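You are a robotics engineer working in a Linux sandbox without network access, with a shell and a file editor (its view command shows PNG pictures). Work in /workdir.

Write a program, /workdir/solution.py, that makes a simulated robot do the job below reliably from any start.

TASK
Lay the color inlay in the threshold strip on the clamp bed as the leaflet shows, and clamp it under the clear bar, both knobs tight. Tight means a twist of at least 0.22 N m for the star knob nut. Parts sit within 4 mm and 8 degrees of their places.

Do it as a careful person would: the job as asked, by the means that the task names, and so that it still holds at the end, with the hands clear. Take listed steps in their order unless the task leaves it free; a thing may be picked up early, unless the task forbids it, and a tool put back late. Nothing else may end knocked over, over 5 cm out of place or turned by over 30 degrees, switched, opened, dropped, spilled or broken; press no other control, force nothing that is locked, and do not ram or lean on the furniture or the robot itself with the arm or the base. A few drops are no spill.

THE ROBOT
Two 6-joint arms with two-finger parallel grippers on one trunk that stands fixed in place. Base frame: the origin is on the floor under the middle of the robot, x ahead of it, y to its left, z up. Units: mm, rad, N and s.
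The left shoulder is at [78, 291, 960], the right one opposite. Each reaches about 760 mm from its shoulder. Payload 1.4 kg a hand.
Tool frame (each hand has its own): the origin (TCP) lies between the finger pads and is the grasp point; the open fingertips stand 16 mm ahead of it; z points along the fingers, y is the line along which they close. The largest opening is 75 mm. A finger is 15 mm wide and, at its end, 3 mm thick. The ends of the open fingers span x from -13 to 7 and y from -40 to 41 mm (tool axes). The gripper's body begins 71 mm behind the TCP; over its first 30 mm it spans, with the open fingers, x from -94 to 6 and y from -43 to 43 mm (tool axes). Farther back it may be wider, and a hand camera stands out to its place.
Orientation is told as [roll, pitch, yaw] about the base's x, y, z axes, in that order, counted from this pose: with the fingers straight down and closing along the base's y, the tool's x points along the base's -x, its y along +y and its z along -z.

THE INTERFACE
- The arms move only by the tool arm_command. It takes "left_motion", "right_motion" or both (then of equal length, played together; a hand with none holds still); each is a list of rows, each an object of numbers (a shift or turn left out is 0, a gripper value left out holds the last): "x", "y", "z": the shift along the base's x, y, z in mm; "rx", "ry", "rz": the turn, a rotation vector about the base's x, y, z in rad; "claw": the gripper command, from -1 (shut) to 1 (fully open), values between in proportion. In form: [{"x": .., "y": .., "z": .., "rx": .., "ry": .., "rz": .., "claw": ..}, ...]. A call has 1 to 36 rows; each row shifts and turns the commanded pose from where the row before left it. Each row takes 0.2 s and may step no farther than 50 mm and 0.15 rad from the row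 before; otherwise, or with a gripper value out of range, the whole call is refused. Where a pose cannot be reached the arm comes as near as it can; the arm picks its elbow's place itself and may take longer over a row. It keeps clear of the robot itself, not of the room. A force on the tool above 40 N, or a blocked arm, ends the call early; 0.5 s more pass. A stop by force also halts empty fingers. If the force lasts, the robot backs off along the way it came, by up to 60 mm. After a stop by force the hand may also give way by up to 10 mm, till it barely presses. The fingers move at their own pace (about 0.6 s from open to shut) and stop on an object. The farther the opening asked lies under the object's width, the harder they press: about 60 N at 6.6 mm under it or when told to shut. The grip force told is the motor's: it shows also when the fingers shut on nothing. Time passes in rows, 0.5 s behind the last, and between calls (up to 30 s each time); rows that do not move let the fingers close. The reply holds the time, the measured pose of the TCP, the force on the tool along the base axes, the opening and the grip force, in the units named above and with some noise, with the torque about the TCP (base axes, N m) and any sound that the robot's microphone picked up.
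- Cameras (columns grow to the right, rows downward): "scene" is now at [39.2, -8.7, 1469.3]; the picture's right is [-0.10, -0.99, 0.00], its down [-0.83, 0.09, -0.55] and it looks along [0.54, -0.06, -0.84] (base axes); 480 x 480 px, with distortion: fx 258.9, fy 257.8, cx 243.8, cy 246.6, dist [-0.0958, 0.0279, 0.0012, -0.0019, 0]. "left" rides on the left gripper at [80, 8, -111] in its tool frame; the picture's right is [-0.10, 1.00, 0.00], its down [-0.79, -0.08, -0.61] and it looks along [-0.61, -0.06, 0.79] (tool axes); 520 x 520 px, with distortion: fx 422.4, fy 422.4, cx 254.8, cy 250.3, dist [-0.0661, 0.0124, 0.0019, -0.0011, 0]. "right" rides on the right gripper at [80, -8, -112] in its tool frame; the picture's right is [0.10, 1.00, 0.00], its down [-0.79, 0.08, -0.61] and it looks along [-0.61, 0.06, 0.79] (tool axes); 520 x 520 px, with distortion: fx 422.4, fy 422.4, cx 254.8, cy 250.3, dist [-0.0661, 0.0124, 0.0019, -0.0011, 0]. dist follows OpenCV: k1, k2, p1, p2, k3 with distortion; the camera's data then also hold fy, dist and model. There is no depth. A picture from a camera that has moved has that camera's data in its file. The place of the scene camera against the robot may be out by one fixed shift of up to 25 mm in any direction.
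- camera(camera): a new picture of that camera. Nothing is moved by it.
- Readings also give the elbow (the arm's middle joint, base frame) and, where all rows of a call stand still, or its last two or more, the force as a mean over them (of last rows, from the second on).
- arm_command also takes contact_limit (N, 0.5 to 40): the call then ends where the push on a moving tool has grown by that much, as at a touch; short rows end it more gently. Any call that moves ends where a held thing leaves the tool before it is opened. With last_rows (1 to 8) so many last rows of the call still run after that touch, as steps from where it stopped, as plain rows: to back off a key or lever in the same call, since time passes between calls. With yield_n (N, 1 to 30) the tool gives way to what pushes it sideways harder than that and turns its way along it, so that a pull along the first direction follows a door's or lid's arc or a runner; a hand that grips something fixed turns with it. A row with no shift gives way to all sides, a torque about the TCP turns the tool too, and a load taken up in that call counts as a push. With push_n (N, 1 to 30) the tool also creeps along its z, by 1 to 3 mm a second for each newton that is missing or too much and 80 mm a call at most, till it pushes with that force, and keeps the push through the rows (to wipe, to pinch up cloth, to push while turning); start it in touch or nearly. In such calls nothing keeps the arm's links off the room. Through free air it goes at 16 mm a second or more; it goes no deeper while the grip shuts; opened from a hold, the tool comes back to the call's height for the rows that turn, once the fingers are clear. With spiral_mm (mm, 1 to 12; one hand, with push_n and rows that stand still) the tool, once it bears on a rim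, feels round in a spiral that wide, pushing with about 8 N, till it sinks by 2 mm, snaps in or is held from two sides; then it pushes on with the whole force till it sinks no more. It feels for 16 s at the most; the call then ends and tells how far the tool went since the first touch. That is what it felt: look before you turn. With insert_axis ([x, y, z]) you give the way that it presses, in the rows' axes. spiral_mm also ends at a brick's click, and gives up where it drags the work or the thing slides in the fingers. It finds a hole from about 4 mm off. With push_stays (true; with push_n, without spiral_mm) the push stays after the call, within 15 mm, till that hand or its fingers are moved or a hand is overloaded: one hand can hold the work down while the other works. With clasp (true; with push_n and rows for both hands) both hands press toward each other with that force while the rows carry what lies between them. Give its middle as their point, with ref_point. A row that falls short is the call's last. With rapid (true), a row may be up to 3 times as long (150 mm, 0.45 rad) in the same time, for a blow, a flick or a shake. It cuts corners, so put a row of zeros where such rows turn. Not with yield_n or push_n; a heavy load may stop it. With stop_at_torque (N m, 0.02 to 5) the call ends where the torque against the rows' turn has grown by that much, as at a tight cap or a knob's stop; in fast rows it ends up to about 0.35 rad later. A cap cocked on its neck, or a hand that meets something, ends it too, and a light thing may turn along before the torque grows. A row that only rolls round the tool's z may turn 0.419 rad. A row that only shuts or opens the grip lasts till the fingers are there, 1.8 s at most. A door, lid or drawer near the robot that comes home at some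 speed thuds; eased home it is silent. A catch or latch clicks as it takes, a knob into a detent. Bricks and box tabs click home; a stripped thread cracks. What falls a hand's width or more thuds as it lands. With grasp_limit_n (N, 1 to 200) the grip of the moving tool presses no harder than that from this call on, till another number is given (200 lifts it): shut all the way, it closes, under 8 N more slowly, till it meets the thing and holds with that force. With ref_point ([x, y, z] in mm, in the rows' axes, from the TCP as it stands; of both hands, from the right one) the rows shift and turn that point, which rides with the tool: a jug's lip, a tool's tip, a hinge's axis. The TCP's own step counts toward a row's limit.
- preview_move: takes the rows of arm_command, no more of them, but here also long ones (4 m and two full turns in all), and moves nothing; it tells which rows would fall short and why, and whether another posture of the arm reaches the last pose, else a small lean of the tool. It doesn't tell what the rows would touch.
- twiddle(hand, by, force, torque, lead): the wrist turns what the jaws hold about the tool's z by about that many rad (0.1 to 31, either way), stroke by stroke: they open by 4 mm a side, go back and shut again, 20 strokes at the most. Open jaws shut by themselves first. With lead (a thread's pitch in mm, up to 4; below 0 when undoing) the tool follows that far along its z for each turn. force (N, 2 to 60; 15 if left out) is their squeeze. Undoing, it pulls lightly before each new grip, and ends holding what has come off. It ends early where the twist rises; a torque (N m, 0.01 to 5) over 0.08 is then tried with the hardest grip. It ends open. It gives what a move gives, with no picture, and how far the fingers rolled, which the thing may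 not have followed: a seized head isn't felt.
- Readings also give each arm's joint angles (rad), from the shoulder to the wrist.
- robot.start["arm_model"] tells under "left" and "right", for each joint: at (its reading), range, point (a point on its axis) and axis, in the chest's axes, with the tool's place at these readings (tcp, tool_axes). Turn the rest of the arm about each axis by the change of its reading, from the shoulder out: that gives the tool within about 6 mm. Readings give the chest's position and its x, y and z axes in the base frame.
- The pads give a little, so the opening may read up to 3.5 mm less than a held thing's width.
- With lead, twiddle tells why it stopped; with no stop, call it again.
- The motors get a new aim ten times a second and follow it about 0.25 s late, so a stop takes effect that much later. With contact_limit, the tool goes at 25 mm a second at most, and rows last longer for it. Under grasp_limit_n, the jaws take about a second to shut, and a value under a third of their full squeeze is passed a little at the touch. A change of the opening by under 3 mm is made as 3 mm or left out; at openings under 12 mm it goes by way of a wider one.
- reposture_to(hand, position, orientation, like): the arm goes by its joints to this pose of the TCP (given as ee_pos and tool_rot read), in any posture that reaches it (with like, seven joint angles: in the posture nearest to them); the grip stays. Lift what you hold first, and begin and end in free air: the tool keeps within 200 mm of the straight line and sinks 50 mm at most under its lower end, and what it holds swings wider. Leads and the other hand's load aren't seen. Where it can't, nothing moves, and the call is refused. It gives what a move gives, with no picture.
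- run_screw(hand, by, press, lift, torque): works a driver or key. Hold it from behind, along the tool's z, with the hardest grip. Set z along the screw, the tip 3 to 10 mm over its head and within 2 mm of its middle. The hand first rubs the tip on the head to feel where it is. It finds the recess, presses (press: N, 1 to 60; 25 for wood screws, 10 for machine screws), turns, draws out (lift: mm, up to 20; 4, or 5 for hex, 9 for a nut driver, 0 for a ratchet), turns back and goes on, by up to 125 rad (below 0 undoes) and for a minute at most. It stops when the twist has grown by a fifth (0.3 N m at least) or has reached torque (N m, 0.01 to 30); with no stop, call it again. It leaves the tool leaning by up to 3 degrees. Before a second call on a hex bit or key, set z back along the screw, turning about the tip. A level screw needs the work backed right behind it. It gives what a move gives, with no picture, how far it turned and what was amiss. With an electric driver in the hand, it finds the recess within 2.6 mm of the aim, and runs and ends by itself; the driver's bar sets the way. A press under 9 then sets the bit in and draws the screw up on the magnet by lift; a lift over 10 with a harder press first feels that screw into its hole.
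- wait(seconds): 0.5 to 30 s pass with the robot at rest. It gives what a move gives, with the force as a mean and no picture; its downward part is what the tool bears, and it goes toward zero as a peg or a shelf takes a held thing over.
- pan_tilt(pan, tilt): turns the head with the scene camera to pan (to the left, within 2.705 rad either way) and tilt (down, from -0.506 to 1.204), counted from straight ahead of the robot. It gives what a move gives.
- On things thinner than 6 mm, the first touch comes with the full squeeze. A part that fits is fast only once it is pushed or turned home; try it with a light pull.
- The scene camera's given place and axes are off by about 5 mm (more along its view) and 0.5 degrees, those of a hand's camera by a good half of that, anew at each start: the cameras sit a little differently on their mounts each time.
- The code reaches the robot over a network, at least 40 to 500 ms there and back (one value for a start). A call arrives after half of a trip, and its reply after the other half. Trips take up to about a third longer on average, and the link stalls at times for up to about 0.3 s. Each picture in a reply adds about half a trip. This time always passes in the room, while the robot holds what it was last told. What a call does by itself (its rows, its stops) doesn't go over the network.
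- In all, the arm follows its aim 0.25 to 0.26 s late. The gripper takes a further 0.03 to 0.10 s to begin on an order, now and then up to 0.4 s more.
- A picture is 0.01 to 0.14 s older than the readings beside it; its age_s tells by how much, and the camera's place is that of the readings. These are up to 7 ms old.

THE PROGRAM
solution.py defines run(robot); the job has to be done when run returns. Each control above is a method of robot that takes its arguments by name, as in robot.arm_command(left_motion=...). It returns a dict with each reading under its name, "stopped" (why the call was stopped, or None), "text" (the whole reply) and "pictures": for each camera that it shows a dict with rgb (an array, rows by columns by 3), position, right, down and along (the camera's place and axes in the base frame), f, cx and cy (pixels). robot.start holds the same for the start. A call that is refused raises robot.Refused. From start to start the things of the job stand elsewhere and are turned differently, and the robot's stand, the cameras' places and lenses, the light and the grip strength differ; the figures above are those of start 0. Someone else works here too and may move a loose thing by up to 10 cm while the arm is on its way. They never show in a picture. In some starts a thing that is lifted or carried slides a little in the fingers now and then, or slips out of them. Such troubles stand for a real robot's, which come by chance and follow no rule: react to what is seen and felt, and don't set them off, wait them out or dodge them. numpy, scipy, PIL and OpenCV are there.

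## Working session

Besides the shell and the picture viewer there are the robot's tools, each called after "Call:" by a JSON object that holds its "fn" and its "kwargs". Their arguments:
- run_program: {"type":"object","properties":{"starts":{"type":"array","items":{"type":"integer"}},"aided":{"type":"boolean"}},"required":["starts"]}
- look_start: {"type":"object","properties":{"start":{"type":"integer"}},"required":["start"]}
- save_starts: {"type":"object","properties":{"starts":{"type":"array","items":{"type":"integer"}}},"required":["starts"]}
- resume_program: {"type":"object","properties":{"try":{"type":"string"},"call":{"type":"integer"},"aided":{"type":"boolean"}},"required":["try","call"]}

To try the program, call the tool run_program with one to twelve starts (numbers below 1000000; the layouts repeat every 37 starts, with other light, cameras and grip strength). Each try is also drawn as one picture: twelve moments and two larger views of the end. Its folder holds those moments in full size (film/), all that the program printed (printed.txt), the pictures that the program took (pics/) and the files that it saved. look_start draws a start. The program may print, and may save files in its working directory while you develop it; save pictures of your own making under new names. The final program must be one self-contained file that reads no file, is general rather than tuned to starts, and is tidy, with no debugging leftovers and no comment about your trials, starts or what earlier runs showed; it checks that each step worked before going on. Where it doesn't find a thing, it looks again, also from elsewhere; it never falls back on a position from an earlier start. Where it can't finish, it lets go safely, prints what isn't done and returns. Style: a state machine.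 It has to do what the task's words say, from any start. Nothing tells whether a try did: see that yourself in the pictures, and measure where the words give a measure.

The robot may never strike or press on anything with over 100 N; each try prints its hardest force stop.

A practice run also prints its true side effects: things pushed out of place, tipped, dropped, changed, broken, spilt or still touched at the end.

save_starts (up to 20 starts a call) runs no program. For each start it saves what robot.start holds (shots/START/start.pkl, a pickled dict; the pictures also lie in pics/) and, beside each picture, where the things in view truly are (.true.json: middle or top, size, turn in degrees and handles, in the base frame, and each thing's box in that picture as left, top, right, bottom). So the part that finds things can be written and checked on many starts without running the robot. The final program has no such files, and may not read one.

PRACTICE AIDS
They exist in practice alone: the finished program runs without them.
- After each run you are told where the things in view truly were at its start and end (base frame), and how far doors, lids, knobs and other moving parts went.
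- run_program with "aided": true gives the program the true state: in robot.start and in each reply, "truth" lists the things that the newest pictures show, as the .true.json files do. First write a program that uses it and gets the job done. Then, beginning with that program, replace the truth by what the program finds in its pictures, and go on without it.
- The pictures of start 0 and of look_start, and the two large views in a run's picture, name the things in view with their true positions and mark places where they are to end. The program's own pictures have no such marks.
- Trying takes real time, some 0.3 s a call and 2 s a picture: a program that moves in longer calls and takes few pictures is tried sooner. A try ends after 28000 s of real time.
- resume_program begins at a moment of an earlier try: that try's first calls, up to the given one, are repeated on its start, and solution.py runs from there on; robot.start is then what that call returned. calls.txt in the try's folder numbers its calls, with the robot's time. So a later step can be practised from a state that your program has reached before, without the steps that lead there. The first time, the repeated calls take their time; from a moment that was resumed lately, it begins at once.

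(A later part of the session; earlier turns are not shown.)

Call:
{"fn": "run_program", "kwargs": {"starts": [83,120,94,148,118,123,61,99,77,75,76,80]}}

```text
start 83: the program ran to its end; ended at 2909 s after 1445 calls; force stops 0; side effects: none; picture: runs/049_start83/film.png
truly, at the start (base frame, mm): grooved threshold strip middle [432.0, -58.0, 758.0], turned -80.0 degrees; blue inlay piece middle [574.0, 330.0, 758.0], turned -115.0 degrees; blue inlay piece middle [543.0, -324.0, 758.0], turned 3.0 degrees; brown inlay piece middle [612.0, -340.0, 758.0], turned 84.0 degrees; brown inlay piece middle [372.0, -395.0, 751.0], turned 107.0 degrees; green inlay piece middle [473.0, -398.0, 758.0], turned 121.0 degrees; green inlay piece middle [431.0, 317.0, 758.0], turned 180.0 degrees; pink inlay piece middle [445.0, 392.0, 754.0], turned 29.0 degrees; pink inlay piece middle [660.0, 315.0, 758.0], turned -128.0 degrees; black inlay piece middle [619.0, 243.0, 758.0], turned -127.0 degrees; black inlay piece middle [437.0, -312.0, 758.0], turned -86.0 degrees; clear pressure bar middle [703.0, -180.0, 758.0], turned -104.0 degrees; star knob nut middle [438.0, 243.0, 763.0], turned -67.0 degrees; star knob nut middle [448.0, -249.0, 763.0], turned 6.0 degrees
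truly, at the end (base frame, mm): grooved threshold strip middle [566.0, -21.0, 778.0], turned -90.0 degrees; blue inlay piece middle [566.0, -9.0, 787.0], turned -90.0 degrees; blue inlay piece middle [566.0, -33.0, 787.0], turned 90.0 degrees; brown inlay piece middle [566.0, 17.0, 787.0], turned 90.0 degrees; brown inlay piece middle [566.0, -58.0, 787.0], turned 90.0 degrees; green inlay piece middle [567.0, -82.0, 787.0], turned -90.0 degrees; green inlay piece middle [566.0, 40.0, 787.0], turned 90.0 degrees; pink inlay piece middle [566.0, -105.0, 787.0], turned -90.0 degrees; pink inlay piece middle [567.0, 64.0, 787.0], turned -90.0 degrees; black inlay piece middle [567.0, 85.0, 787.0], turned 90.0 degrees; black inlay piece middle [566.0, -126.0, 787.0], turned -90.0 degrees; clear pressure bar middle [567.0, -20.0, 799.0], turned -90.0 degrees; star knob nut middle [567.0, 132.0, 817.0], turned -113.0 degrees; star knob nut middle [566.0, -172.0, 817.0], turned -67.0 degrees
The inlay is laid and clamped.

start 120: the program ran to its end; ended at 2829 s after 1388 calls; force stops 0; side effects: none; picture: runs/049_start120/film.png
truly, at the start (base frame, mm): grooved threshold strip middle [432.0, -58.0, 758.0], turned -80.0 degrees; blue inlay piece middle [543.0, -324.0, 758.0], turned 3.0 degrees; brown inlay piece middle [612.0, -340.0, 758.0], turned 84.0 degrees; brown inlay piece middle [372.0, -395.0, 751.0], turned 107.0 degrees; green inlay piece middle [473.0, -398.0, 758.0], turned 121.0 degrees; green inlay piece middle [431.0, 317.0, 758.0], turned 180.0 degrees; pink inlay piece middle [445.0, 392.0, 754.0], turned 29.0 degrees; black inlay piece middle [619.0, 244.0, 758.0], turned -127.0 degrees; black inlay piece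 middle [437.0, -312.0, 758.0], turned -86.0 degrees; clear pressure bar middle [703.0, -180.0, 758.0], turned -104.0 degrees; star knob nut middle [438.0, 243.0, 763.0], turned -67.0 degrees; star knob nut middle [448.0, -249.0, 763.0], turned 6.0 degrees; inlay parts board middle [547.0, -20.0, 746.0], turned -90.0 degrees; inlay clamp bed middle [567.0, -20.0, 782.0], turned -90.0 degrees
truly, at the end (base frame, mm): grooved threshold strip middle [567.0, -20.0, 778.0], turned -90.0 degrees; blue inlay piece middle [567.0, -7.0, 787.0], turned -90.0 degrees; blue inlay piece middle [567.0, -31.0, 787.0], turned 89.0 degrees; brown inlay piece middle [567.0, 17.0, 787.0], turned 90.0 degrees; brown inlay piece middle [567.0, -57.0, 787.0], turned -92.0 degrees; green inlay piece middle [567.0, -81.0, 787.0], turned -90.0 degrees; green inlay piece middle [567.0, 40.0, 787.0], turned 90.0 degrees; pink inlay piece middle [567.0, -105.0, 787.0], turned -90.0 degrees; pink inlay piece middle [567.0, 64.0, 787.0], turned 90.0 degrees; black inlay piece middle [567.0, 85.0, 787.0], turned 90.0 degrees; black inlay piece middle [567.0, -125.0, 787.0], turned -90.0 degrees; clear pressure bar middle [568.0, -20.0, 799.0], turned -90.0 degrees; star knob nut middle [568.0, 132.0, 817.0], turned 126.0 degrees; star knob nut middle [566.0, -172.0, 817.0], turned -78.0 degrees
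The inlay is laid and clamped.

start 94: the program ran to its end; ended at 3020 s after 1291 calls; force stops 0; side effects: none; picture: runs/049_start94/film.png
truly, at the start (base frame, mm): grooved threshold strip middle [452.0, -120.0, 758.0], turned -90.0 degrees; blue inlay piece middle [437.0, 110.0, 758.0], turned -80.0 degrees; blue inlay piece middle [486.0, -340.0, 758.0], turned -119.0 degrees; brown inlay piece middle [468.0, -573.0, 746.0], turned -61.0 degrees; brown inlay piece middle [668.0, -395.0, 758.0], turned -160.0 degrees; green inlay piece middle [471.0, -474.0, 758.0], turned -107.0 degrees; green inlay piece middle [500.0, 184.0, 758.0], turned -119.0 degrees; pink inlay piece middle [584.0, 238.0, 758.0], turned -108.0 degrees; pink inlay piece middle [401.0, 211.0, 758.0], turned 6.0 degrees; black inlay piece middle [521.0, 305.0, 746.0], turned -68.0 degrees; black inlay piece middle [544.0, -362.0, 758.0], turned -66.0 degrees; clear pressure bar middle [721.0, -182.0, 756.0], turned -109.0 degrees; star knob nut middle [635.0, 131.0, 763.0], turned 99.0 degrees; star knob nut middle [529.0, -491.0, 763.0], turned 57.0 degrees
truly, at the end (base frame, mm): grooved threshold strip middle [566.0, -119.0, 778.0], turned 90.0 degrees; blue inlay piece middle [566.0, -107.0, 787.0], turned -91.0 degrees; blue inlay piece middle [566.0, -132.0, 787.0], turned -90.0 degrees; brown inlay piece middle [567.0, -157.0, 787.0], turned -90.0 degrees; brown inlay piece middle [566.0, -82.0, 787.0], turned 89.0 degrees; green inlay piece middle [567.0, -181.0, 787.0], turned -90.0 degrees; green inlay piece middle [566.0, -58.0, 787.0], turned 90.0 degrees; pink inlay piece middle [567.0, -204.0, 787.0], turned 90.0 degrees; pink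 inlay piece middle [566.0, -35.0, 787.0], turned 90.0 degrees; black inlay piece middle [566.0, -14.0, 787.0], turned 90.0 degrees; black inlay piece middle [566.0, -225.0, 787.0], turned -90.0 degrees; clear pressure bar middle [567.0, -119.0, 799.0], turned -90.0 degrees; star knob nut middle [567.0, 32.0, 817.0], turned -23.0 degrees; star knob nut middle [566.0, -272.0, 817.0], turned -13.0 degrees
The inlay is laid and clamped.

start 148: the program ran to its end; ended at 2530 s after 1185 calls; force stops 0; side effects: none; picture: runs/049_start148/film.png
truly, at the start (base frame, mm): grooved threshold strip middle [418.0, -133.0, 758.0], turned 84.0 degrees; blue inlay piece middle [563.0, 237.0, 758.0], turned 37.0 degrees; blue inlay piece middle [561.0, -391.0, 758.0], turned -163.0 degrees; brown inlay piece middle [637.0, -390.0, 758.0], turned -166.0 degrees; brown inlay piece middle [374.0, -342.0, 750.0], turned 48.0 degrees; green inlay piece middle [467.0, -441.0, 758.0], turned 116.0 degrees; green inlay piece middle [408.0, 228.0, 758.0], turned -170.0 degrees; pink inlay piece middle [644.0, 197.0, 758.0], turned -41.0 degrees; pink inlay piece middle [418.0, 326.0, 758.0], turned 1.0 degrees; black inlay piece middle [481.0, 301.0, 758.0], turned -128.0 degrees; black inlay piece middle [497.0, -344.0, 758.0], turned -97.0 degrees; clear pressure bar middle [721.0, -102.0, 755.0], turned 106.0 degrees; star knob nut middle [433.0, 172.0, 763.0], turned -160.0 degrees; inlay parts board middle [547.0, -70.0, 746.0], turned -90.0 degrees; inlay clamp bed middle [567.0, -70.0, 782.0], turned -90.0 degrees
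truly, at the end (base frame, mm): grooved threshold strip middle [567.0, -69.0, 778.0], turned 90.0 degrees; blue inlay piece middle [567.0, -57.0, 787.0], turned 90.0 degrees; blue inlay piece middle [567.0, -81.0, 787.0], turned 90.0 degrees; brown inlay piece middle [567.0, -107.0, 787.0], turned -91.0 degrees; brown inlay piece middle [567.0, -32.0, 787.0], turned 89.0 degrees; green inlay piece middle [567.0, -130.0, 787.0], turned -90.0 degrees; green inlay piece middle [567.0, -8.0, 787.0], turned 90.0 degrees; pink inlay piece middle [567.0, 15.0, 787.0], turned -90.0 degrees; pink inlay piece middle [567.0, -154.0, 787.0], turned 90.0 degrees; black inlay piece middle [568.0, 36.0, 787.0], turned 90.0 degrees; black inlay piece middle [567.0, -175.0, 787.0], turned -90.0 degrees; clear pressure bar middle [567.0, -69.0, 799.0], turned 90.0 degrees; star knob nut middle [567.0, 82.0, 817.0], turned 156.0 degrees; star knob nut middle [566.0, -222.0, 817.0], turned 56.0 degrees
The inlay is laid and clamped.

start 118: the program ran to its end; ended at 2747 s after 1258 calls; force stops 0; side effects: none; picture: runs/049_start118/film.png
truly, at the start (base frame, mm): grooved threshold strip middle [402.0, -93.0, 758.0], turned -90.0 degrees; blue inlay piece middle [562.0, 280.0, 758.0], turned -82.0 degrees; blue inlay piece middle [580.0, -313.0, 758.0], turned -89.0 degrees; brown inlay piece middle [376.0, -294.0, 752.0], turned -105.0 degrees; brown inlay piece middle [545.0, -248.0, 758.0], turned 173.0 degrees; green inlay piece middle [403.0, -352.0, 758.0], turned 98.0 degrees; green inlay piece middle [472.0, 206.0, 758.0], turned 55.0 degrees; pink inlay piece middle [419.0, 371.0, 758.0], turned -177.0 degrees; pink inlay piece middle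 [472.0, 269.0, 758.0], turned 112.0 degrees; black inlay piece middle [649.0, -290.0, 758.0], turned -127.0 degrees; clear pressure bar middle [729.0, -85.0, 754.0], turned -77.0 degrees; star knob nut middle [617.0, 303.0, 763.0], turned -93.0 degrees; star knob nut middle [579.0, -389.0, 763.0], turned 59.0 degrees; inlay parts board middle [547.0, -20.0, 746.0], turned -90.0 degrees; inlay clamp bed middle [567.0, -20.0, 782.0], turned -90.0 degrees
truly, at the end (base frame, mm): grooved threshold strip middle [567.0, -20.0, 778.0], turned -90.0 degrees; blue inlay piece middle [566.0, -7.0, 787.0], turned 90.0 degrees; blue inlay piece middle [566.0, -31.0, 787.0], turned 90.0 degrees; brown inlay piece middle [566.0, -57.0, 787.0], turned -90.0 degrees; brown inlay piece middle [566.0, 18.0, 787.0], turned 89.0 degrees; green inlay piece middle [567.0, -81.0, 787.0], turned -90.0 degrees; green inlay piece middle [567.0, 41.0, 787.0], turned 90.0 degrees; pink inlay piece middle [567.0, -104.0, 787.0], turned 90.0 degrees; pink inlay piece middle [567.0, 65.0, 787.0], turned 90.0 degrees; black inlay piece middle [567.0, 86.0, 787.0], turned 90.0 degrees; black inlay piece middle [566.0, -125.0, 787.0], turned -90.0 degrees; clear pressure bar middle [567.0, -21.0, 799.0], turned -90.0 degrees; star knob nut middle [567.0, 132.0, 817.0], turned 127.0 degrees; star knob nut middle [566.0, -172.0, 817.0], turned -8.0 degrees
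The inlay is laid and clamped.

start 123: the program ran to its end; ended at 2702 s after 1235 calls; force stops 0; side effects: none; picture: runs/049_start123/film.png
truly, at the start (base frame, mm): grooved threshold strip middle [452.0, -70.0, 758.0], turned -90.0 degrees; blue inlay piece middle [420.0, 288.0, 758.0], turned -120.0 degrees; blue inlay piece middle [395.0, -277.0, 758.0], turned -142.0 degrees; brown inlay piece middle [432.0, -485.0, 746.0], turned -59.0 degrees; brown inlay piece middle [512.0, -371.0, 758.0], turned -25.0 degrees; green inlay piece middle [517.0, -293.0, 758.0], turned 71.0 degrees; green inlay piece middle [540.0, 286.0, 758.0], turned 97.0 degrees; pink inlay piece middle [438.0, 159.0, 758.0], turned 71.0 degrees; pink inlay piece middle [504.0, 156.0, 758.0], turned -117.0 degrees; black inlay piece middle [488.0, 326.0, 758.0], turned -172.0 degrees; black inlay piece middle [589.0, -303.0, 758.0], turned -38.0 degrees; clear pressure bar middle [710.0, -232.0, 757.0], turned 70.0 degrees; star knob nut middle [462.0, 219.0, 763.0], turned -180.0 degrees; star knob nut middle [521.0, -432.0, 763.0], turned 133.0 degrees; inlay parts board middle [547.0, -70.0, 746.0], turned -90.0 degrees; inlay clamp bed middle [567.0, -70.0, 782.0], turned -90.0 degrees
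truly, at the end (base frame, mm): grooved threshold strip middle [567.0, -71.0, 778.0], turned -90.0 degrees; blue inlay piece middle [567.0, -84.0, 787.0], turned 90.0 degrees; blue inlay piece middle [567.0, -59.0, 787.0], turned 89.0 degrees; brown inlay piece middle [567.0, -108.0, 787.0], turned -91.0 degrees; brown inlay piece middle [567.0, -33.0, 787.0], turned 90.0 degrees; green inlay piece middle [567.0, -132.0, 787.0], turned -90.0 degrees; green inlay piece middle [567.0, -9.0, 787.0], turned 90.0 degrees; pink inlay piece middle [568.0, 14.0, 787.0], turned -90.0 degrees; pink inlay piece middle [567.0, -155.0, 787.0], turned -90.0 degrees; black inlay piece middle [568.0, 35.0, 787.0], turned 90.0 degrees; black inlay piece middle [566.0, -176.0, 787.0], turned -90.0 degrees; clear pressure bar middle [567.0, -71.0, 799.0], turned 90.0 degrees; star knob nut middle [567.0, 82.0, 817.0], turned -24.0 degrees; star knob nut middle [566.0, -222.0, 817.0], turned -19.0 degrees
The inlay is laid and clamped.

start 61: the program ran to its end; ended at 2119 s after 1000 calls; force stops 0; side effects: none; picture: runs/049_start61/film.png
truly, at the start (base frame, mm): grooved threshold strip middle [402.0, -20.0, 758.0], turned -90.0 degrees; blue inlay piece middle [349.0, 242.0, 758.0], turned -60.0 degrees; blue inlay piece middle [461.0, -374.0, 758.0], turned 158.0 degrees; brown inlay piece middle [563.0, -249.0, 758.0], turned 132.0 degrees; brown inlay piece middle [326.0, -228.0, 750.0], turned 16.0 degrees; green inlay piece middle [404.0, -236.0, 758.0], turned 123.0 degrees; green inlay piece middle [511.0, 247.0, 758.0], turned 56.0 degrees; pink inlay piece middle [355.0, 371.0, 758.0], turned -167.0 degrees; pink inlay piece middle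 [541.0, 353.0, 758.0], turned 8.0 degrees; black inlay piece middle [423.0, 386.0, 755.0], turned 88.0 degrees; black inlay piece middle [322.0, -398.0, 746.0], turned -114.0 degrees; clear pressure bar middle [617.0, -20.0, 758.0], turned -90.0 degrees; star knob nut middle [576.0, 276.0, 763.0], turned -65.0 degrees; star knob nut middle [543.0, -322.0, 763.0], turned 79.0 degrees; inlay clamp bed middle [517.0, -20.0, 782.0], turned -90.0 degrees; inlay parts board middle [497.0, -20.0, 746.0], turned -90.0 degrees
truly, at the end (base frame, mm): grooved threshold strip middle [516.0, -19.0, 778.0], turned 90.0 degrees; blue inlay piece middle [516.0, -6.0, 787.0], turned -90.0 degrees; blue inlay piece middle [516.0, -31.0, 787.0], turned 89.0 degrees; brown inlay piece middle [516.0, -57.0, 787.0], turned -90.0 degrees; brown inlay piece middle [516.0, 18.0, 787.0], turned 90.0 degrees; green inlay piece middle [516.0, -80.0, 787.0], turned -90.0 degrees; green inlay piece middle [516.0, 42.0, 787.0], turned 90.0 degrees; pink inlay piece middle [516.0, -104.0, 787.0], turned 90.0 degrees; pink inlay piece middle [516.0, 65.0, 787.0], turned -90.0 degrees; black inlay piece middle [516.0, 86.0, 787.0], turned 90.0 degrees; black inlay piece middle [516.0, -125.0, 787.0], turned -90.0 degrees; clear pressure bar middle [516.0, -19.0, 799.0], turned -90.0 degrees; star knob nut middle [516.0, 132.0, 817.0], turned -165.0 degrees; star knob nut middle [515.0, -172.0, 817.0], turned -73.0 degrees
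The inlay is laid and clamped.

start 99: the program ran to its end; ended at 2648 s after 1122 calls; force stops 0; side effects: none; picture: runs/049_start99/film.png
truly, at the start (base frame, mm): grooved threshold strip middle [275.0, -37.0, 758.0], turned 92.0 degrees; blue inlay piece middle [301.0, 189.0, 758.0], turned 160.0 degrees; blue inlay piece middle [362.0, -422.0, 758.0], turned -24.0 degrees; brown inlay piece middle [272.0, -457.0, 758.0], turned 160.0 degrees; brown inlay piece middle [415.0, -323.0, 758.0], turned -121.0 degrees; green inlay piece middle [364.0, 193.0, 758.0], turned 8.0 degrees; pink inlay piece middle [266.0, 285.0, 758.0], turned -118.0 degrees; pink inlay piece middle [436.0, 252.0, 758.0], turned 66.0 degrees; black inlay piece middle [495.0, 250.0, 758.0], turned 79.0 degrees; black inlay piece middle [530.0, -332.0, 758.0], turned 34.0 degrees; clear pressure bar middle [517.0, -70.0, 758.0], turned -90.0 degrees; star knob nut middle [362.0, 387.0, 751.0], turned -172.0 degrees; inlay clamp bed middle [417.0, -70.0, 782.0], turned -90.0 degrees; inlay parts board middle [397.0, -70.0, 746.0], turned -90.0 degrees; towel middle [583.0, 455.0, 763.0], its own corners [[664.0, 477.0, 761.0], [506.0, 523.0, 745.0], [493.0, 442.0, 745.0], [663.0, 393.0, 779.0]], 23% lying open; towel tub middle [582.0, 458.0, 770.0], turned -90.0 degrees
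truly, at the end (base frame, mm): grooved threshold strip middle [418.0, -70.0, 778.0], turned 90.0 degrees; blue inlay piece middle [418.0, -57.0, 787.0], turned 89.0 degrees; blue inlay piece middle [418.0, -83.0, 787.0], turned 89.0 degrees; brown inlay piece middle [417.0, -108.0, 787.0], turned -90.0 degrees; brown inlay piece middle [418.0, -32.0, 787.0], turned 90.0 degrees; green inlay piece middle [418.0, -131.0, 787.0], turned -90.0 degrees; green inlay piece middle [418.0, -8.0, 787.0], turned 90.0 degrees; pink inlay piece middle [418.0, -155.0, 787.0], turned -90.0 degrees; pink inlay piece middle [418.0, 15.0, 787.0], turned -90.0 degrees; black inlay piece middle [418.0, 36.0, 787.0], turned 90.0 degrees; black inlay piece middle [417.0, -175.0, 787.0], turned -90.0 degrees; clear pressure bar middle [419.0, -68.0, 799.0], turned 90.0 degrees; star knob nut middle [418.0, 83.0, 817.0], turned 142.0 degrees; star knob nut middle [417.0, -221.0, 817.0], turned -93.0 degrees; towel middle [583.0, 455.0, 763.0], its own corners [[664.0, 477.0, 761.0], [506.0, 523.0, 745.0], [493.0, 442.0, 745.0], [663.0, 393.0, 779.0]], 23% lying open; towel tub middle [582.0, 458.0, 770.0], turned -90.0 degrees
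The inlay is laid and clamped.

start 77: the program ran to its end; ended at 2185 s after 1025 calls; force stops 0; side effects: none; picture: runs/049_start77/film.png
truly, at the start (base frame, mm): grooved threshold strip middle [412.0, 17.0, 758.0], turned -84.0 degrees; blue inlay piece middle [410.0, 364.0, 758.0], turned 11.0 degrees; blue inlay piece middle [355.0, -270.0, 758.0], turned 155.0 degrees; brown inlay piece middle [663.0, -234.0, 754.0], turned 70.0 degrees; brown inlay piece middle [521.0, -328.0, 758.0], turned 164.0 degrees; green inlay piece middle [603.0, -234.0, 758.0], turned -179.0 degrees; green inlay piece middle [518.0, 287.0, 758.0], turned -10.0 degrees; pink inlay piece middle [360.0, 221.0, 758.0], turned -121.0 degrees; pink inlay piece middle [593.0, 329.0, 758.0], turned -125.0 degrees; black inlay piece middle [483.0, 369.0, 758.0], turned -24.0 degrees; black inlay piece middle [453.0, -382.0, 758.0], turned 48.0 degrees; clear pressure bar middle [617.0, -20.0, 758.0], turned -90.0 degrees; star knob nut middle [447.0, 211.0, 763.0], turned 169.0 degrees; star knob nut middle [587.0, -305.0, 763.0], turned -172.0 degrees; inlay clamp bed middle [517.0, -20.0, 782.0], turned -90.0 degrees; inlay parts board middle [497.0, -20.0, 746.0], turned -90.0 degrees
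truly, at the end (base frame, mm): grooved threshold strip middle [516.0, -20.0, 778.0], turned -90.0 degrees; blue inlay piece middle [516.0, -32.0, 787.0], turned -90.0 degrees; blue inlay piece middle [517.0, -6.0, 787.0], turned 91.0 degrees; brown inlay piece middle [517.0, 18.0, 787.0], turned 90.0 degrees; brown inlay piece middle [517.0, -57.0, 787.0], turned -90.0 degrees; green inlay piece middle [517.0, -81.0, 787.0], turned -90.0 degrees; green inlay piece middle [516.0, 42.0, 787.0], turned 90.0 degrees; pink inlay piece middle [517.0, 65.0, 787.0], turned -90.0 degrees; pink inlay piece middle [517.0, -104.0, 787.0], turned -90.0 degrees; black inlay piece middle [517.0, 86.0, 787.0], turned 90.0 degrees; black inlay piece middle [516.0, -125.0, 787.0], turned -90.0 degrees; clear pressure bar middle [518.0, -20.0, 799.0], turned 90.0 degrees; star knob nut middle [517.0, 133.0, 817.0], turned 81.0 degrees; star knob nut middle [517.0, -171.0, 817.0], turned 45.0 degrees
The inlay is laid and clamped.

start 75: the program ran to its end; ended at 2254 s after 945 calls; force stops 0; side effects: none; picture: runs/049_start75/film.png
truly, at the start (base frame, mm): grooved threshold strip middle [402.0, -20.0, 758.0], turned -90.0 degrees; blue inlay piece middle [387.0, 210.0, 758.0], turned -80.0 degrees; blue inlay piece middle [432.0, -434.0, 746.0], turned -71.0 degrees; brown inlay piece middle [360.0, -247.0, 758.0], turned -89.0 degrees; brown inlay piece middle [599.0, -347.0, 758.0], turned 49.0 degrees; green inlay piece middle [342.0, -468.0, 746.0], turned 159.0 degrees; green inlay piece middle [375.0, 334.0, 758.0], turned 130.0 degrees; pink inlay piece middle [536.0, 308.0, 758.0], turned 97.0 degrees; pink inlay piece middle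 [533.0, 389.0, 754.0], turned 162.0 degrees; black inlay piece middle [468.0, 282.0, 758.0], turned -149.0 degrees; black inlay piece middle [524.0, -378.0, 758.0], turned 14.0 degrees; clear pressure bar middle [647.0, -54.0, 758.0], turned 96.0 degrees; star knob nut middle [575.0, 247.0, 763.0], turned -70.0 degrees; star knob nut middle [361.0, -410.0, 763.0], turned -15.0 degrees; inlay clamp bed middle [517.0, -20.0, 782.0], turned -90.0 degrees; inlay parts board middle [497.0, -20.0, 746.0], turned -90.0 degrees
truly, at the end (base frame, mm): grooved threshold strip middle [516.0, -20.0, 778.0], turned -90.0 degrees; blue inlay piece middle [516.0, -7.0, 787.0], turned -90.0 degrees; blue inlay piece middle [516.0, -32.0, 787.0], turned -91.0 degrees; brown inlay piece middle [517.0, 18.0, 787.0], turned 90.0 degrees; brown inlay piece middle [516.0, -57.0, 787.0], turned -91.0 degrees; green inlay piece middle [516.0, -81.0, 787.0], turned -90.0 degrees; green inlay piece middle [516.0, 42.0, 787.0], turned 90.0 degrees; pink inlay piece middle [517.0, 65.0, 787.0], turned 90.0 degrees; pink inlay piece middle [516.0, -105.0, 787.0], turned -90.0 degrees; black inlay piece middle [517.0, 86.0, 787.0], turned 90.0 degrees; black inlay piece middle [516.0, -125.0, 787.0], turned -90.0 degrees; clear pressure bar middle [517.0, -20.0, 799.0], turned -90.0 degrees; star knob nut middle [517.0, 133.0, 817.0], turned 171.0 degrees; star knob nut middle [516.0, -171.0, 817.0], turned -64.0 degrees
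The inlay is laid and clamped.

start 76: the program ran to its end; ended at 2369 s after 1099 calls; force stops 0; side effects: none; picture: runs/049_start76/film.png
truly, at the start (base frame, mm): grooved threshold strip middle [412.0, 105.0, 758.0], turned -96.0 degrees; blue inlay piece middle [351.0, 319.0, 758.0], turned -73.0 degrees; blue inlay piece middle [608.0, -272.0, 758.0], turned -97.0 degrees; brown inlay piece middle [579.0, -188.0, 758.0], turned -12.0 degrees; brown inlay piece middle [497.0, -355.0, 758.0], turned 19.0 degrees; green inlay piece middle [557.0, -331.0, 758.0], turned 53.0 degrees; green inlay piece middle [466.0, 402.0, 758.0], turned 37.0 degrees; pink inlay piece middle [544.0, 420.0, 758.0], turned 175.0 degrees; pink inlay piece middle [543.0, 356.0, 758.0], turned -110.0 degrees; black inlay piece middle [377.0, 415.0, 758.0], turned -156.0 degrees; black inlay piece middle [334.0, -199.0, 754.0], turned 102.0 degrees; clear pressure bar middle [710.0, -48.0, 746.0], turned -90.0 degrees; star knob nut middle [422.0, 287.0, 763.0], turned -53.0 degrees; star knob nut middle [509.0, -200.0, 763.0], turned -19.0 degrees; towel middle [683.0, 555.0, 763.0], its own corners [[764.0, 577.0, 761.0], [606.0, 623.0, 745.0], [593.0, 542.0, 745.0], [763.0, 493.0, 779.0]], 23% lying open; towel tub middle [682.0, 558.0, 770.0], turned -90.0 degrees
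truly, at the end (base frame, mm): grooved threshold strip middle [516.0, 31.0, 778.0], turned -90.0 degrees; blue inlay piece middle [516.0, 44.0, 787.0], turned -91.0 degrees; blue inlay piece middle [517.0, 19.0, 787.0], turned -90.0 degrees; brown inlay piece middle [517.0, 69.0, 787.0], turned 89.0 degrees; brown inlay piece middle [517.0, -6.0, 787.0], turned -91.0 degrees; green inlay piece middle [517.0, -30.0, 787.0], turned -90.0 degrees; green inlay piece middle [516.0, 92.0, 787.0], turned 90.0 degrees; pink inlay piece middle [517.0, -54.0, 787.0], turned -90.0 degrees; pink inlay piece middle [517.0, 116.0, 787.0], turned 90.0 degrees; black inlay piece middle [517.0, 136.0, 787.0], turned 90.0 degrees; black inlay piece middle [516.0, -74.0, 787.0], turned -90.0 degrees; clear pressure bar middle [518.0, 31.0, 799.0], turned 90.0 degrees; star knob nut middle [517.0, 183.0, 817.0], turned 141.0 degrees; star knob nut middle [516.0, -121.0, 817.0], turned -99.0 degrees; folded crew t-shirt middle [521.0, -759.0, 769.0], turned -89.0 degrees
The inlay is laid and clamped.

start 80: the program ran to its end; ended at 3124 s after 1320 calls; force stops 0; side effects: none; picture: runs/049_start80/film.png
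truly, at the start (base frame, mm): grooved threshold strip middle [452.0, 30.0, 758.0], turned -90.0 degrees; blue inlay piece middle [430.0, 375.0, 758.0], turned -132.0 degrees; blue inlay piece middle [401.0, -427.0, 746.0], turned 162.0 degrees; brown inlay piece middle [401.0, -356.0, 758.0], turned -15.0 degrees; brown inlay piece middle [460.0, -197.0, 758.0], turned 125.0 degrees; green inlay piece middle [654.0, -247.0, 758.0], turned 117.0 degrees; green inlay piece middle [572.0, 364.0, 758.0], turned -101.0 degrees; pink inlay piece middle [389.0, 313.0, 758.0], turned -48.0 degrees; black inlay piece middle [505.0, 448.0, 755.0], turned 33.0 degrees; black inlay piece middle [471.0, -271.0, 758.0], turned -119.0 degrees; clear pressure bar middle [685.0, -4.0, 758.0], turned -95.0 degrees; star knob nut middle [646.0, 335.0, 763.0], turned -101.0 degrees; star knob nut middle [474.0, -420.0, 751.0], turned -8.0 degrees; inlay parts board middle [547.0, 30.0, 746.0], turned -90.0 degrees; inlay clamp bed middle [567.0, 30.0, 782.0], turned -90.0 degrees
truly, at the end (base frame, mm): grooved threshold strip middle [567.0, 31.0, 778.0], turned -90.0 degrees; blue inlay piece middle [567.0, 42.0, 787.0], turned -90.0 degrees; blue inlay piece middle [567.0, 18.0, 787.0], turned 89.0 degrees; brown inlay piece middle [567.0, -6.0, 787.0], turned -90.0 degrees; brown inlay piece middle [568.0, 68.0, 787.0], turned 90.0 degrees; green inlay piece middle [567.0, -30.0, 787.0], turned -90.0 degrees; green inlay piece middle [568.0, 92.0, 787.0], turned 90.0 degrees; pink inlay piece middle [568.0, 115.0, 787.0], turned 90.0 degrees; pink inlay piece middle [567.0, -54.0, 787.0], turned -90.0 degrees; black inlay piece middle [568.0, 136.0, 787.0], turned 90.0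 degrees; black inlay piece middle [567.0, -74.0, 787.0], turned -90.0 degrees; clear pressure bar middle [568.0, 31.0, 799.0], turned -90.0 degrees; star knob nut middle [567.0, 182.0, 817.0], turned 81.0 degrees; star knob nut middle [566.0, -122.0, 817.0], turned 157.0 degrees
The inlay is laid and clamped.
```

```bash
cd /workdir && for s in 83 120 94 148 118 123 61 99 77 75 76 80; do echo "== $s  inspections $(grep -c 'STATE INSPECT' runs/049_start$s/dbg.txt) adjusts $(grep -c 'STATE ADJUST' runs/049_start$s/dbg.txt)"; grep -E 'SETBACK|STOPPED|CRASH|TEXT' runs/049_start$s/dbg.txt | grep -v 'torque grew' | cut -c1-150 | head -14; done
```

```text
== 83  inspections 5 adjusts 8
SETBACK the grip on the blue piece missed
== 120  inspections 4 adjusts 5
SETBACK the brown piece does not sit in the hand as it should
== 94  inspections 6 adjusts 5
SETBACK the grip on the pink piece missed
SETBACK the knob is not where it was
== 148  inspections 4 adjusts 3
== 118  inspections 3 adjusts 3
   STOPPED stopped in row 24 (left hand): the held thing left the tool; the commanded pose is now the measured one
== 123  inspections 6 adjusts 2
SETBACK the pink piece is not where it was
== 61  inspections 2 adjusts 2
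SETBACK the strip does not sit in the hand as it should
== 99  inspections 1 adjusts 1
SETBACK the grip on the black piece missed
SETBACK the black piece is not where it was
SETBACK the bar does not lie in its place
   STOPPED stopped in row 5 (left hand): the held thing left the tool; the commanded pose is now the measured one
SETBACK a move was stopped in row 5 (left hand): the held thing left the tool; the commanded pose is now the measured one
== 77  inspections 3 adjusts 4
SETBACK the brown piece does not sit in the hand as it should
SETBACK the blue piece has left its seat
== 75  inspections 3 adjusts 2
== 76  inspections 2 adjusts 2
SETBACK the green piece is not where it was
SETBACK the blue piece does not go into the groove
== 80  inspections 2 adjusts 2
SETBACK the grip on the pink piece missed
SETBACK the pink piece is not where it was
SETBACK the green piece does not lie in its place
SETBACK the grip on the green piece missed
SETBACK the grip on the green piece missed
SETBACK the grip on the blue piece missed
```

```bash
cd /workdir && grep -E "STATE (LAY|TAKE|SHIFT) \('brown|found brown|way|plan brown|stage|SETBACK" runs/049_start83/dbg.txt | grep -v '  way' | cut -c1-140 | sed -n 1,60p
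```

```text
  found brown piece 17.93 [  45.5 -320.2    6.1] -96.48 0.0
  found brown piece 9.71 [-196.  -375.9   -1.1] 107.81 90.0
stage 1.87 y-150 l19 r0 [-125.7   42.5   19.7] 0.0
stage 3.61 y-135 l-28 r0 [-118.8   48.2   24.4] 21.16
stage 0.67 y-75 l-11 r1 [-123.6    3.4   21. ] 0.0
stage 1.64 y-120 l0 r0 [-120.9   46.9   24.9] 0.0
stage 0.91 y-75 l1 r-1 [-123.5  -85.2   19.5] 0.0
STATE TAKE ('brown piece', 0) call 370 t=723 cpu=48 rss=232
plan brown piece right 8.41 y-118 l30 r0 [  44.5 -322.    23.8] 52.78
  found brown piece 16.69 [  44.9 -320.7    6.1] -95.06 0.0
plan brown piece right 8.55 y-117 l30 r0 [  44.  -322.5   23.8] 52.78
STATE SHIFT ('brown piece', 0) call 382 t=745 cpu=50 rss=232
stage 4.34 y-90 l30 r3 [-123.1  -89.8   27.5] 0.0
  found brown piece 18.18 [-123.6  -89.6    6. ] -78.08 0.0
STATE TAKE ('brown piece', 0) call 392 t=762 cpu=51 rss=232
plan brown piece right 4.06 y-78 l36 r0 [-123.4  -90.9   25.1] 41.6
  found brown piece 16.95 [-123.8  -89.5    6. ] -78.36 0.0
plan brown piece right 4.06 y-78 l36 r0 [-123.5  -90.8   25.1] 41.6
STATE LAY ('brown piece', 0) call 402 t=777 cpu=53 rss=232
STATE TAKE ('brown piece', 1) call 421 t=808 cpu=55 rss=232
plan brown piece right 9.46 y-4 l30 r12 [-194.2 -379.1   13.6] 47.12
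  found brown piece 8.31 [-195.8 -376.4   -1. ] -71.47 90.0
plan brown piece right 9.48 y-3 l30 r12 [-194.  -379.6   13.6] 47.12
STATE SHIFT ('brown piece', 1) call 435 t=836 cpu=57 rss=232
stage 5.37 y90 l-42 r0 [-120.2   31.2   24.4] 29.52
  found brown piece 17.98 [-120.6   37.6    6.2] 96.95 0.01
STATE TAKE ('brown piece', 1) call 446 t=857 cpu=58 rss=232
plan brown piece right 1.12 y-83 l24 r0 [-120.3   35.5   24.1] 41.6
  found brown piece 17.48 [-120.3   38.9    6. ] 96.8 0.0
plan brown piece right 1.15 y-83 l24 r0 [-120.    36.8   24. ] 41.6
STATE LAY ('brown piece', 1) call 458 t=886 cpu=59 rss=232
stage 2.5 y-45 l-11 r0 [-123.     0.9   23.2] 0.0
stage 1.35 y-75 l-13 r-1 [-122.5  -88.4   26.2] 0.0
SETBACK the grip on the blue piece missed
```

```bash
cd /workdir && for s in 83 120 94 77; do echo "== $s"; awk "/STATE LAY \('blue piece', 1/{f=1} f" runs/049_start$s/dbg.txt | awk "/STATE LAY \('bar/{exit} 1" | grep -E 'STATE (ADJUST|INSPECT|LAY)|lies|^plan blue|SETBACK|^tow|^clasp' | awk '/STATE|SETBACK/{printf "\n%s %s: ", $1=="STATE"?"":$0, $2} /lies/{printf "%s ", $NF} /^plan blue/{printf "[y=%s] ", $(NF-2)} /^tow|^clasp/{printf "(%s %s) ", $1, $2}'; echo; done
```

```text
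== 83

 LAY: 0.23 
 ADJUST: [y=13.2] [y=13.2] 2.67 
 ADJUST: [y=-16.4] [y=-16.4] 2.14 
 INSPECT: 0.42 -0.02 -0.24 0.1 1.93 0.44 0.05 -0.29 1.62 2.34 (clasp inf) (tow 7.3) 
 INSPECT: 0.42 -0.03 -0.23 0.05 1.95 0.63 0.29 -0.02 0.31 2.54 (clasp 4.75) 
 INSPECT: 0.51 0.07 -0.06 3.96 4.31 0.75 0.38 0.05 1.1 2.1 
 ADJUST: [y=5.1] [y=5.1] 3.73 
 ADJUST: [y=8.8] [y=8.8] 0.63 
 ADJUST: [y=50.] [y=50.] 4.29 
 ADJUST: [y=9.5] [y=9.5] 2.3 
 INSPECT: 0.57 0.17 -0.21 -0.0 2.34 0.67 0.38 0.09 0.0 0.42 
 ADJUST: [y=-15.] [y=-15.] 
SETBACK the grip on the blue piece missed the: 
 ADJUST: [y=-15.] [y=-15.] 2.27 
 INSPECT: 0.58 0.21 -0.08 0.22 2.39 0.65 0.37 0.09 1.04 2.47 
== 120

 LAY: 0.29 
 ADJUST: [y=-13.4] [y=-13.4] 3.22 
 ADJUST: [y=12.5] [y=12.5] 1.9 
 INSPECT: 0.43 0.13 -0.43 -0.65 1.74 0.63 0.31 0.01 0.93 2.59 (clasp inf) (tow 7.41) 
 INSPECT: 0.49 0.19 -0.36 -0.63 1.74 0.62 0.33 0.02 0.1 2.61 (clasp 4.69) 
 INSPECT: 0.55 2.23 3.73 4.81 5.3 0.73 0.42 0.16 -0.05 0.01 
 ADJUST: [y=7.8] [y=7.8] 4.47 
 ADJUST: [y=9.4] [y=9.4] 2.69 
 ADJUST: [y=-15.1] [y=-15.1] 2.61 
 INSPECT: 0.75 1.74 1.44 1.4 1.43 0.69 0.27 0.03 1.15 3.15 
== 94

 LAY: 4.35 
 ADJUST: [y=53.] [y=53.] 3.78 
 ADJUST: [y=12.6] [y=12.6] 0.49 
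 ADJUST: [y=12.5] [y=12.5] 2.42 
 ADJUST: [y=55.] [y=55.] 0.0 
 ADJUST: [y=-21.6] [y=-21.6] 1.41 
 INSPECT: 0.5 0.21 0.11 0.36 2.47 0.45 0.08 -0.27 -0.03 2.13 (clasp inf) (tow 9.16) 
 INSPECT: 0.55 0.23 0.08 0.24 2.39 0.57 0.18 -0.16 0.15 2.2 (clasp inf) (tow 8.12) 
 INSPECT: 0.54 0.18 0.01 0.23 2.31 0.65 0.27 -0.09 0.16 2.3 (clasp inf) (tow -0.95) 
 INSPECT: 0.39 0.17 -0.05 0.18 2.27 0.67 0.33 -0.03 0.37 2.28 (clasp 8.18) (tow 12.91) 
 INSPECT: 0.41 0.12 -0.07 0.1 2.2 0.7 0.35 -0.0 0.32 2.43 (clasp 7.51) 
 INSPECT: 0.43 0.07 -0.11 0.13 2.2 0.77 0.4 0.0 0.27 2.4 
== 77

 LAY: 2.45 
 ADJUST: [y=53.] [y=53.] 3.26 3.05 
SETBACK the blue piece has left its seat the: 
 ADJUST: [y=-14.5] [y=-17.] 0.23 [y=2.6] [y=6.3] 
 LAY: 3.37 
 ADJUST: [y=-22.2] [y=-22.2] 2.39 
 INSPECT: 0.58 0.32 -0.09 1.05 1.65 0.32 0.24 -0.43 -0.25 3.98 
 ADJUST: [y=-16.6] [y=-16.6] 2.21 
 INSPECT: 0.66 0.44 -0.06 -0.11 1.21 0.47 -0.22 -0.27 -0.04 2.3 (clasp 1.06) 
 INSPECT: 0.69 0.44 -0.05 -0.12 1.16 0.51 0.17 -0.17 0.04 2.41 
```

```bash
cd /workdir && sed -n 30,95p src/70_plan.py; cat dev/fake.py; cat dev/t_clasp.py | head -40; grep -h "^clasp [0-9]" runs/04[689]_*/dbg.txt | cut -c1-110 | sort | uniq | head -70
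```

```text
def fingertips(R, depth):
    """For each attitude of the shut fingers: the middle of their last few mm, at the height of their lowest point."""
    tips = apply(pose(R=R), finger_points(0.0))
    bottom = tips[..., 2:].min(axis=1)
    touch = tips[..., 2:] < bottom[:, None] + depth
    return np.c_[(tips[..., :2] * touch).sum(axis=1) / touch.sum(axis=1), bottom]


def posture_cost(arm, poses, margin=0.08):
    """Least for postures with the elbow bent, the wrist off its stops and a good view; infinite out of reach."""
    q, reachable = arm.model.joints(poses, margin)
    near_stop = np.maximum(0.25 - np.minimum(q - JOINT_LOW, JOINT_HIGH - q), 0).sum(axis=-1)
    elbow = np.interp(q[..., 2], (0, 0.85, 1.05, 2.4, 3.4), (15.9, 0.6, 0, 0, 2))
    grazing = np.maximum(0.7 + poses[..., 2, :3] @ unit(15 * UP - arm.mount[:3, 3]), 0)
    cost = elbow + 3 * near_stop + 4 * grazing + 2 * (1 + poses[..., 2, 2]) + arm.crowding(q)
    return np.where(reachable, cost, np.inf)


def grips(thing):
    """Hand poses that close on the thing where it lies, flush with its sides or askew, so that it swings flush."""
    kind, found = thing.kind, []
    cloud = apply(thing.T, kind.rim[::2])

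    def widths(levels):
        local = apply(inverse(levels), cloud)
        return 2 * np.where(abs(local[..., 0]) < 18, abs(local[..., 1]), 0).max(axis=1)

    for jaw in kind.jaws:
        x, y, z = thing.T[:3, :3] @ jaw.axis
        flip, lean, skew, slant, shift, depth = grid((1, -1), range(len(LEANS)), np.radians(jaw.skews),
                                                     np.radians((0, 10, -10, 20, -20)), jaw.shifts, (-1.5, 0.2, 3))
        roll = flip * np.arcsin(np.clip(z, -1, 1)) + slant
        bite = jaw.half_height + depth - 17 * abs(np.sin(slant))
        keep = (abs(roll) < 0.85) & (bite > 3) & ((skew == 0) & (slant == 0) | (shift == 0) | kind.long)
        flip, lean, skew, slant, shift, depth, roll, bite = (
            values[keep] for values in (flip, lean, skew, slant, shift, depth, roll, bite))
        yaw = np.arctan2(-flip * x, flip * y)
        level = pose(apply(thing.T, jaw.centre + np.outer(shift, (1, 0, 0))), rot_z(yaw + skew) @ rot_x(roll))
        T = level @ pose(-FINGER_ENDS[lean] - np.outer(depth, UP), attitude(0, LEANS[lean]))
        width = in_batches(widths, level, 500)
        cost = 3 * abs(skew) + 4 * abs(slant) + 0.3 * abs(np.minimum(bite, 9.5) - 6.25) + (not jaw.fit_to_lay)
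        cost += abs(shift) / 50 + (shift / 48) ** 4
        fit_to_lay = jaw.fit_to_lay & (abs(slant) < 0.2) & ((skew == 0) | kind.long)
        swung = level @ inverse(pose(level[:, :3, 3], rot_z(yaw) @ rot_x(roll - slant))) @ thing.T
        found.append((T, np.minimum(width + 12, FULL_OPENING), cost, fit_to_lay, swung))
    return Grips(*(np.concatenate(column) for column in zip(*found)))


def hand_room(arm, poses, openings, obstacles):
    """The least distance of the hand from the obstacles, for each pose and its opening."""
    room, openings = np.zeros(len(poses)), np.broadcast_to(np.ceil(np.divide(openings, 3)) * 3, len(poses))
    for opening in np.unique(openings):
        room[openings == opening] = clearance(poses[openings == opening], hand_points(arm, opening), obstacles)
    return room


def room_cost(room, least=0.8):
    return np.where(room > least, 0.5 * np.maximum(2.5 - room, 0), np.inf)


def worst_within(cost, steps):
    """For costs round a circle, along the first axis: the greatest on the way clockwise from each."""
    return np.max([np.roll(cost, k, axis=0) for k in range(steps + 1)], axis=0)

exec(open('/workdir/dev/lib.py').read())
QUIET[0]=True
_v=loadviews('/workdir/runs/009_start0'); MOUNTS={x.name:x.d['mount'] for x in _v[1:]}
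KN={'star':KNOB,'grooved':STRIP,'clear':BAR,**{p.colour:p for p in PIECES}}
def fake_bench(s):
    class R: start=pickle.load(open(f'/workdir/shots/{s}/start.pkl','rb'))
    b=Bench(R)
    for a in b.arms: a.mount=MOUNTS[a.name]; a.model=Calibration(a.side,inverse(pose([*BEDS[s],752])))
    for t in truth(s):
        n=t['name'].split()[0]
        if n not in KN: continue
        k=KN[n]; th=[x for x in b.all_of(k) if x.T is None][0]
        yaw=np.radians(t['yaw']+(180 if n in('brown','green','black') else 0))
        if t['tilt']<60: T,_=lyings(k,t['p']*[1,1,0],[0],[yaw],degrees(3,46,1))
        else: T,_=lyings(k,t['p']*[1,1,0],range(1,len(k.rests)),yaw+degrees(-30,30,3),[])
        sc=np.array([abs(np.degrees(tilt(x))-t['tilt'])+abs(apply(x,k.middle)[2]-t['p'][2]) for x in T])
        th.T=T[sc.argmin()]
    return b
def desc(T):
    y=T[:3,1]; yaw=np.arctan2(-y[0],y[1]); roll=np.arcsin(y[2]); z=(rot_z(yaw)@rot_x(roll)).T@T[:3,2]
    return 'y%d l%d r%d'%tuple(np.rint(np.degrees([yaw,np.arctan2(-z[0],-z[2]),roll])))
def snap_bench(run,call):
    s=int(run.split('start')[1]); b=fake_bench(s%37 if s%37<20 else 0)
    with open(f'/workdir/runs/{run}/snaps.pkl','rb') as f:
        while True:
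            n,d=pickle.load(f)
            if n==call: break
    b.bed_redness,b.light=d["red"],d.get("light") or {k:(w,w@TINT-0.02,240.) for k,w in d["wood"].items()}
    for t,x in zip(b.things,d["things"]): t.__dict__.update(x)
    for a,x in zip(b.arms,d["arms"]):
        a.model.__dict__.update(x["model"]); a.lag.__dict__.update(x["lag"]); a.__dict__.update(x["own"]); a.held=None if x["held"] is None else b.things[x["held"]]
    return b

STEPS[1:]=[Step(BAR,0)]
def run(robot):
    job=Job(Counted(robot)); job.inspected=True
    lay=job.lay
    def stop(): 
        if job.step.kind is BAR: raise SystemExit
        return lay()
    job.lay=stop
    try: job.run()
    except SystemExit: job.worker.put_aside(job.arm,job.planner)
clasp 0.74 [-122.    0.    0.] 0.1 ['y0 l0 r-10', 'y180 l0 r7']
clasp 1.05 [-122.     0.     0.1] 0.21 ['y0 l0 r-20', 'y180 l0 r22']
clasp 1.06 [-146.3    0.     3.3] 12.16 ['y0 l0 r-20', 'y180 l0 r22']
clasp 1.07 [-122.    0.    0.] 0.11 ['y0 l0 r-20', 'y180 l0 r20']
clasp 1.07 [-146.3    0.     3.3] 12.13 ['y0 l0 r-22', 'y180 l0 r25']
clasp 1.2 [-123.3   45.     3.3] 12.15 ['y0 l0 r-20', 'y180 l0 r20']
clasp 1.41 [-122.  -45.    0.] 0.17 ['y0 l0 r-18', 'y180 l0 r28']
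clasp 1.48 [-123.3    0.     3.3] 12.08 ['y0 l0 r-5', 'y180 l0 r10']
clasp 1.55 [-123.3   45.     3.3] 12.07 ['y0 l0 r-5', 'y180 l0 r5']
clasp 1.56 [-123.3   45.     3.3] 12.1 ['y0 l0 r-5', 'y180 l0 r5']
clasp 1.58 [-124.4   45.     6.6] 24.02 ['y0 l0 r-18', 'y180 l0 r22']
clasp 1.81 [-123.3    0.     3.3] 12.02 ['y0 l0 r-22', 'y180 l0 r12']
clasp 1.84 [-123.3    0.     3.3] 12.15 ['y0 l0 r-33', 'y180 l0 r28']
clasp 2.04 [-125.9    0.    11.3] 40.94 ['y0 l0 r-42', 'y180 l0 r33']
clasp 2.11 [-147.4    0.     6.6] 24.06 ['y0 l0 r-22', 'y180 l0 r20']
clasp 2.12 [-146.2   45.     3.3] 12.0 ['y0 l0 r-35', 'y180 l0 r25']
clasp 2.22 [-124.4  -45.     6.6] 24.0 ['y0 l0 r-22', 'y180 l0 r25']
clasp 2.3 [-123.3    0.     3.3] 12.15 ['y0 l0 r-42', 'y180 l0 r33']
clasp 2.36 [-147.4    0.     6.6] 24.0 ['y0 l0 r-40', 'y180 l0 r38']
clasp 2.36 [-147.4    0.     6.6] 24.01 ['y0 l0 r-40', 'y180 l0 r40']
clasp 2.41 [-123.3    0.     3.3] 12.11 ['y0 l0 r-42', 'y180 l0 r33']
clasp 2.92 [-125.5   45.    10. ] 36.03 ['y0 l0 r-22', 'y180 l0 r18']
clasp 3.2 [-125.2    0.     9. ] 32.48 ['y0 l0 r-20', 'y180 l0 r50']
clasp 3.53 [-123.3    0.     3.3] 12.05 ['y0 l0 r-48', 'y180 l0 r33']
clasp 3.82 [-123.2    0.     3.2] 12.0 ['y0 l0 r-50', 'y180 l0 r42']
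clasp 3.86 [-124.4   45.     6.6] 24.07 ['y0 l0 r-38', 'y180 l0 r22']
clasp 3.86 [-125.5   45.    10. ] 36.02 ['y0 l0 r-50', 'y180 l0 r48']
clasp 3.87 [-123.2    0.     3.2] 12.0 ['y0 l0 r-50', 'y180 l0 r42']
clasp 3.93 [-126.     0.    11.7] 42.45 ['y0 l0 r-45', 'y180 l0 r55']
clasp 3.93 [-126.1    0.    11.7] 42.55 ['y0 l0 r-45', 'y180 l0 r55']
clasp 3.95 [-126.1    0.    11.8] 42.86 ['y0 l0 r-48', 'y180 l0 r55']
clasp 4.43 [-147.4    0.     6.6] 24.03 ['y0 l0 r-55', 'y180 l0 r30']
clasp 4.69 [-147.4    0.     6.6] 24.03 ['y0 l0 r-55', 'y180 l0 r30']
clasp 4.75 [-147.4    0.     6.6] 24.04 ['y0 l0 r-58', 'y180 l0 r30']
clasp 5.54 [-124.3    0.     6.2] 22.68 ['y0 l0 r-48', 'y180 l0 r63']
clasp 7.51 [-123.2   45.     3.3] 12.02 ['y0 l0 r-53', 'y180 l0 r45']
clasp 8.18 [-123.2   45.     3.3] 12.01 ['y0 l0 r-53', 'y180 l0 r45']
clasp 8.18 [-124.2    0.     6. ] 21.77 ['y0 l0 r-45', 'y180 l0 r63']
```

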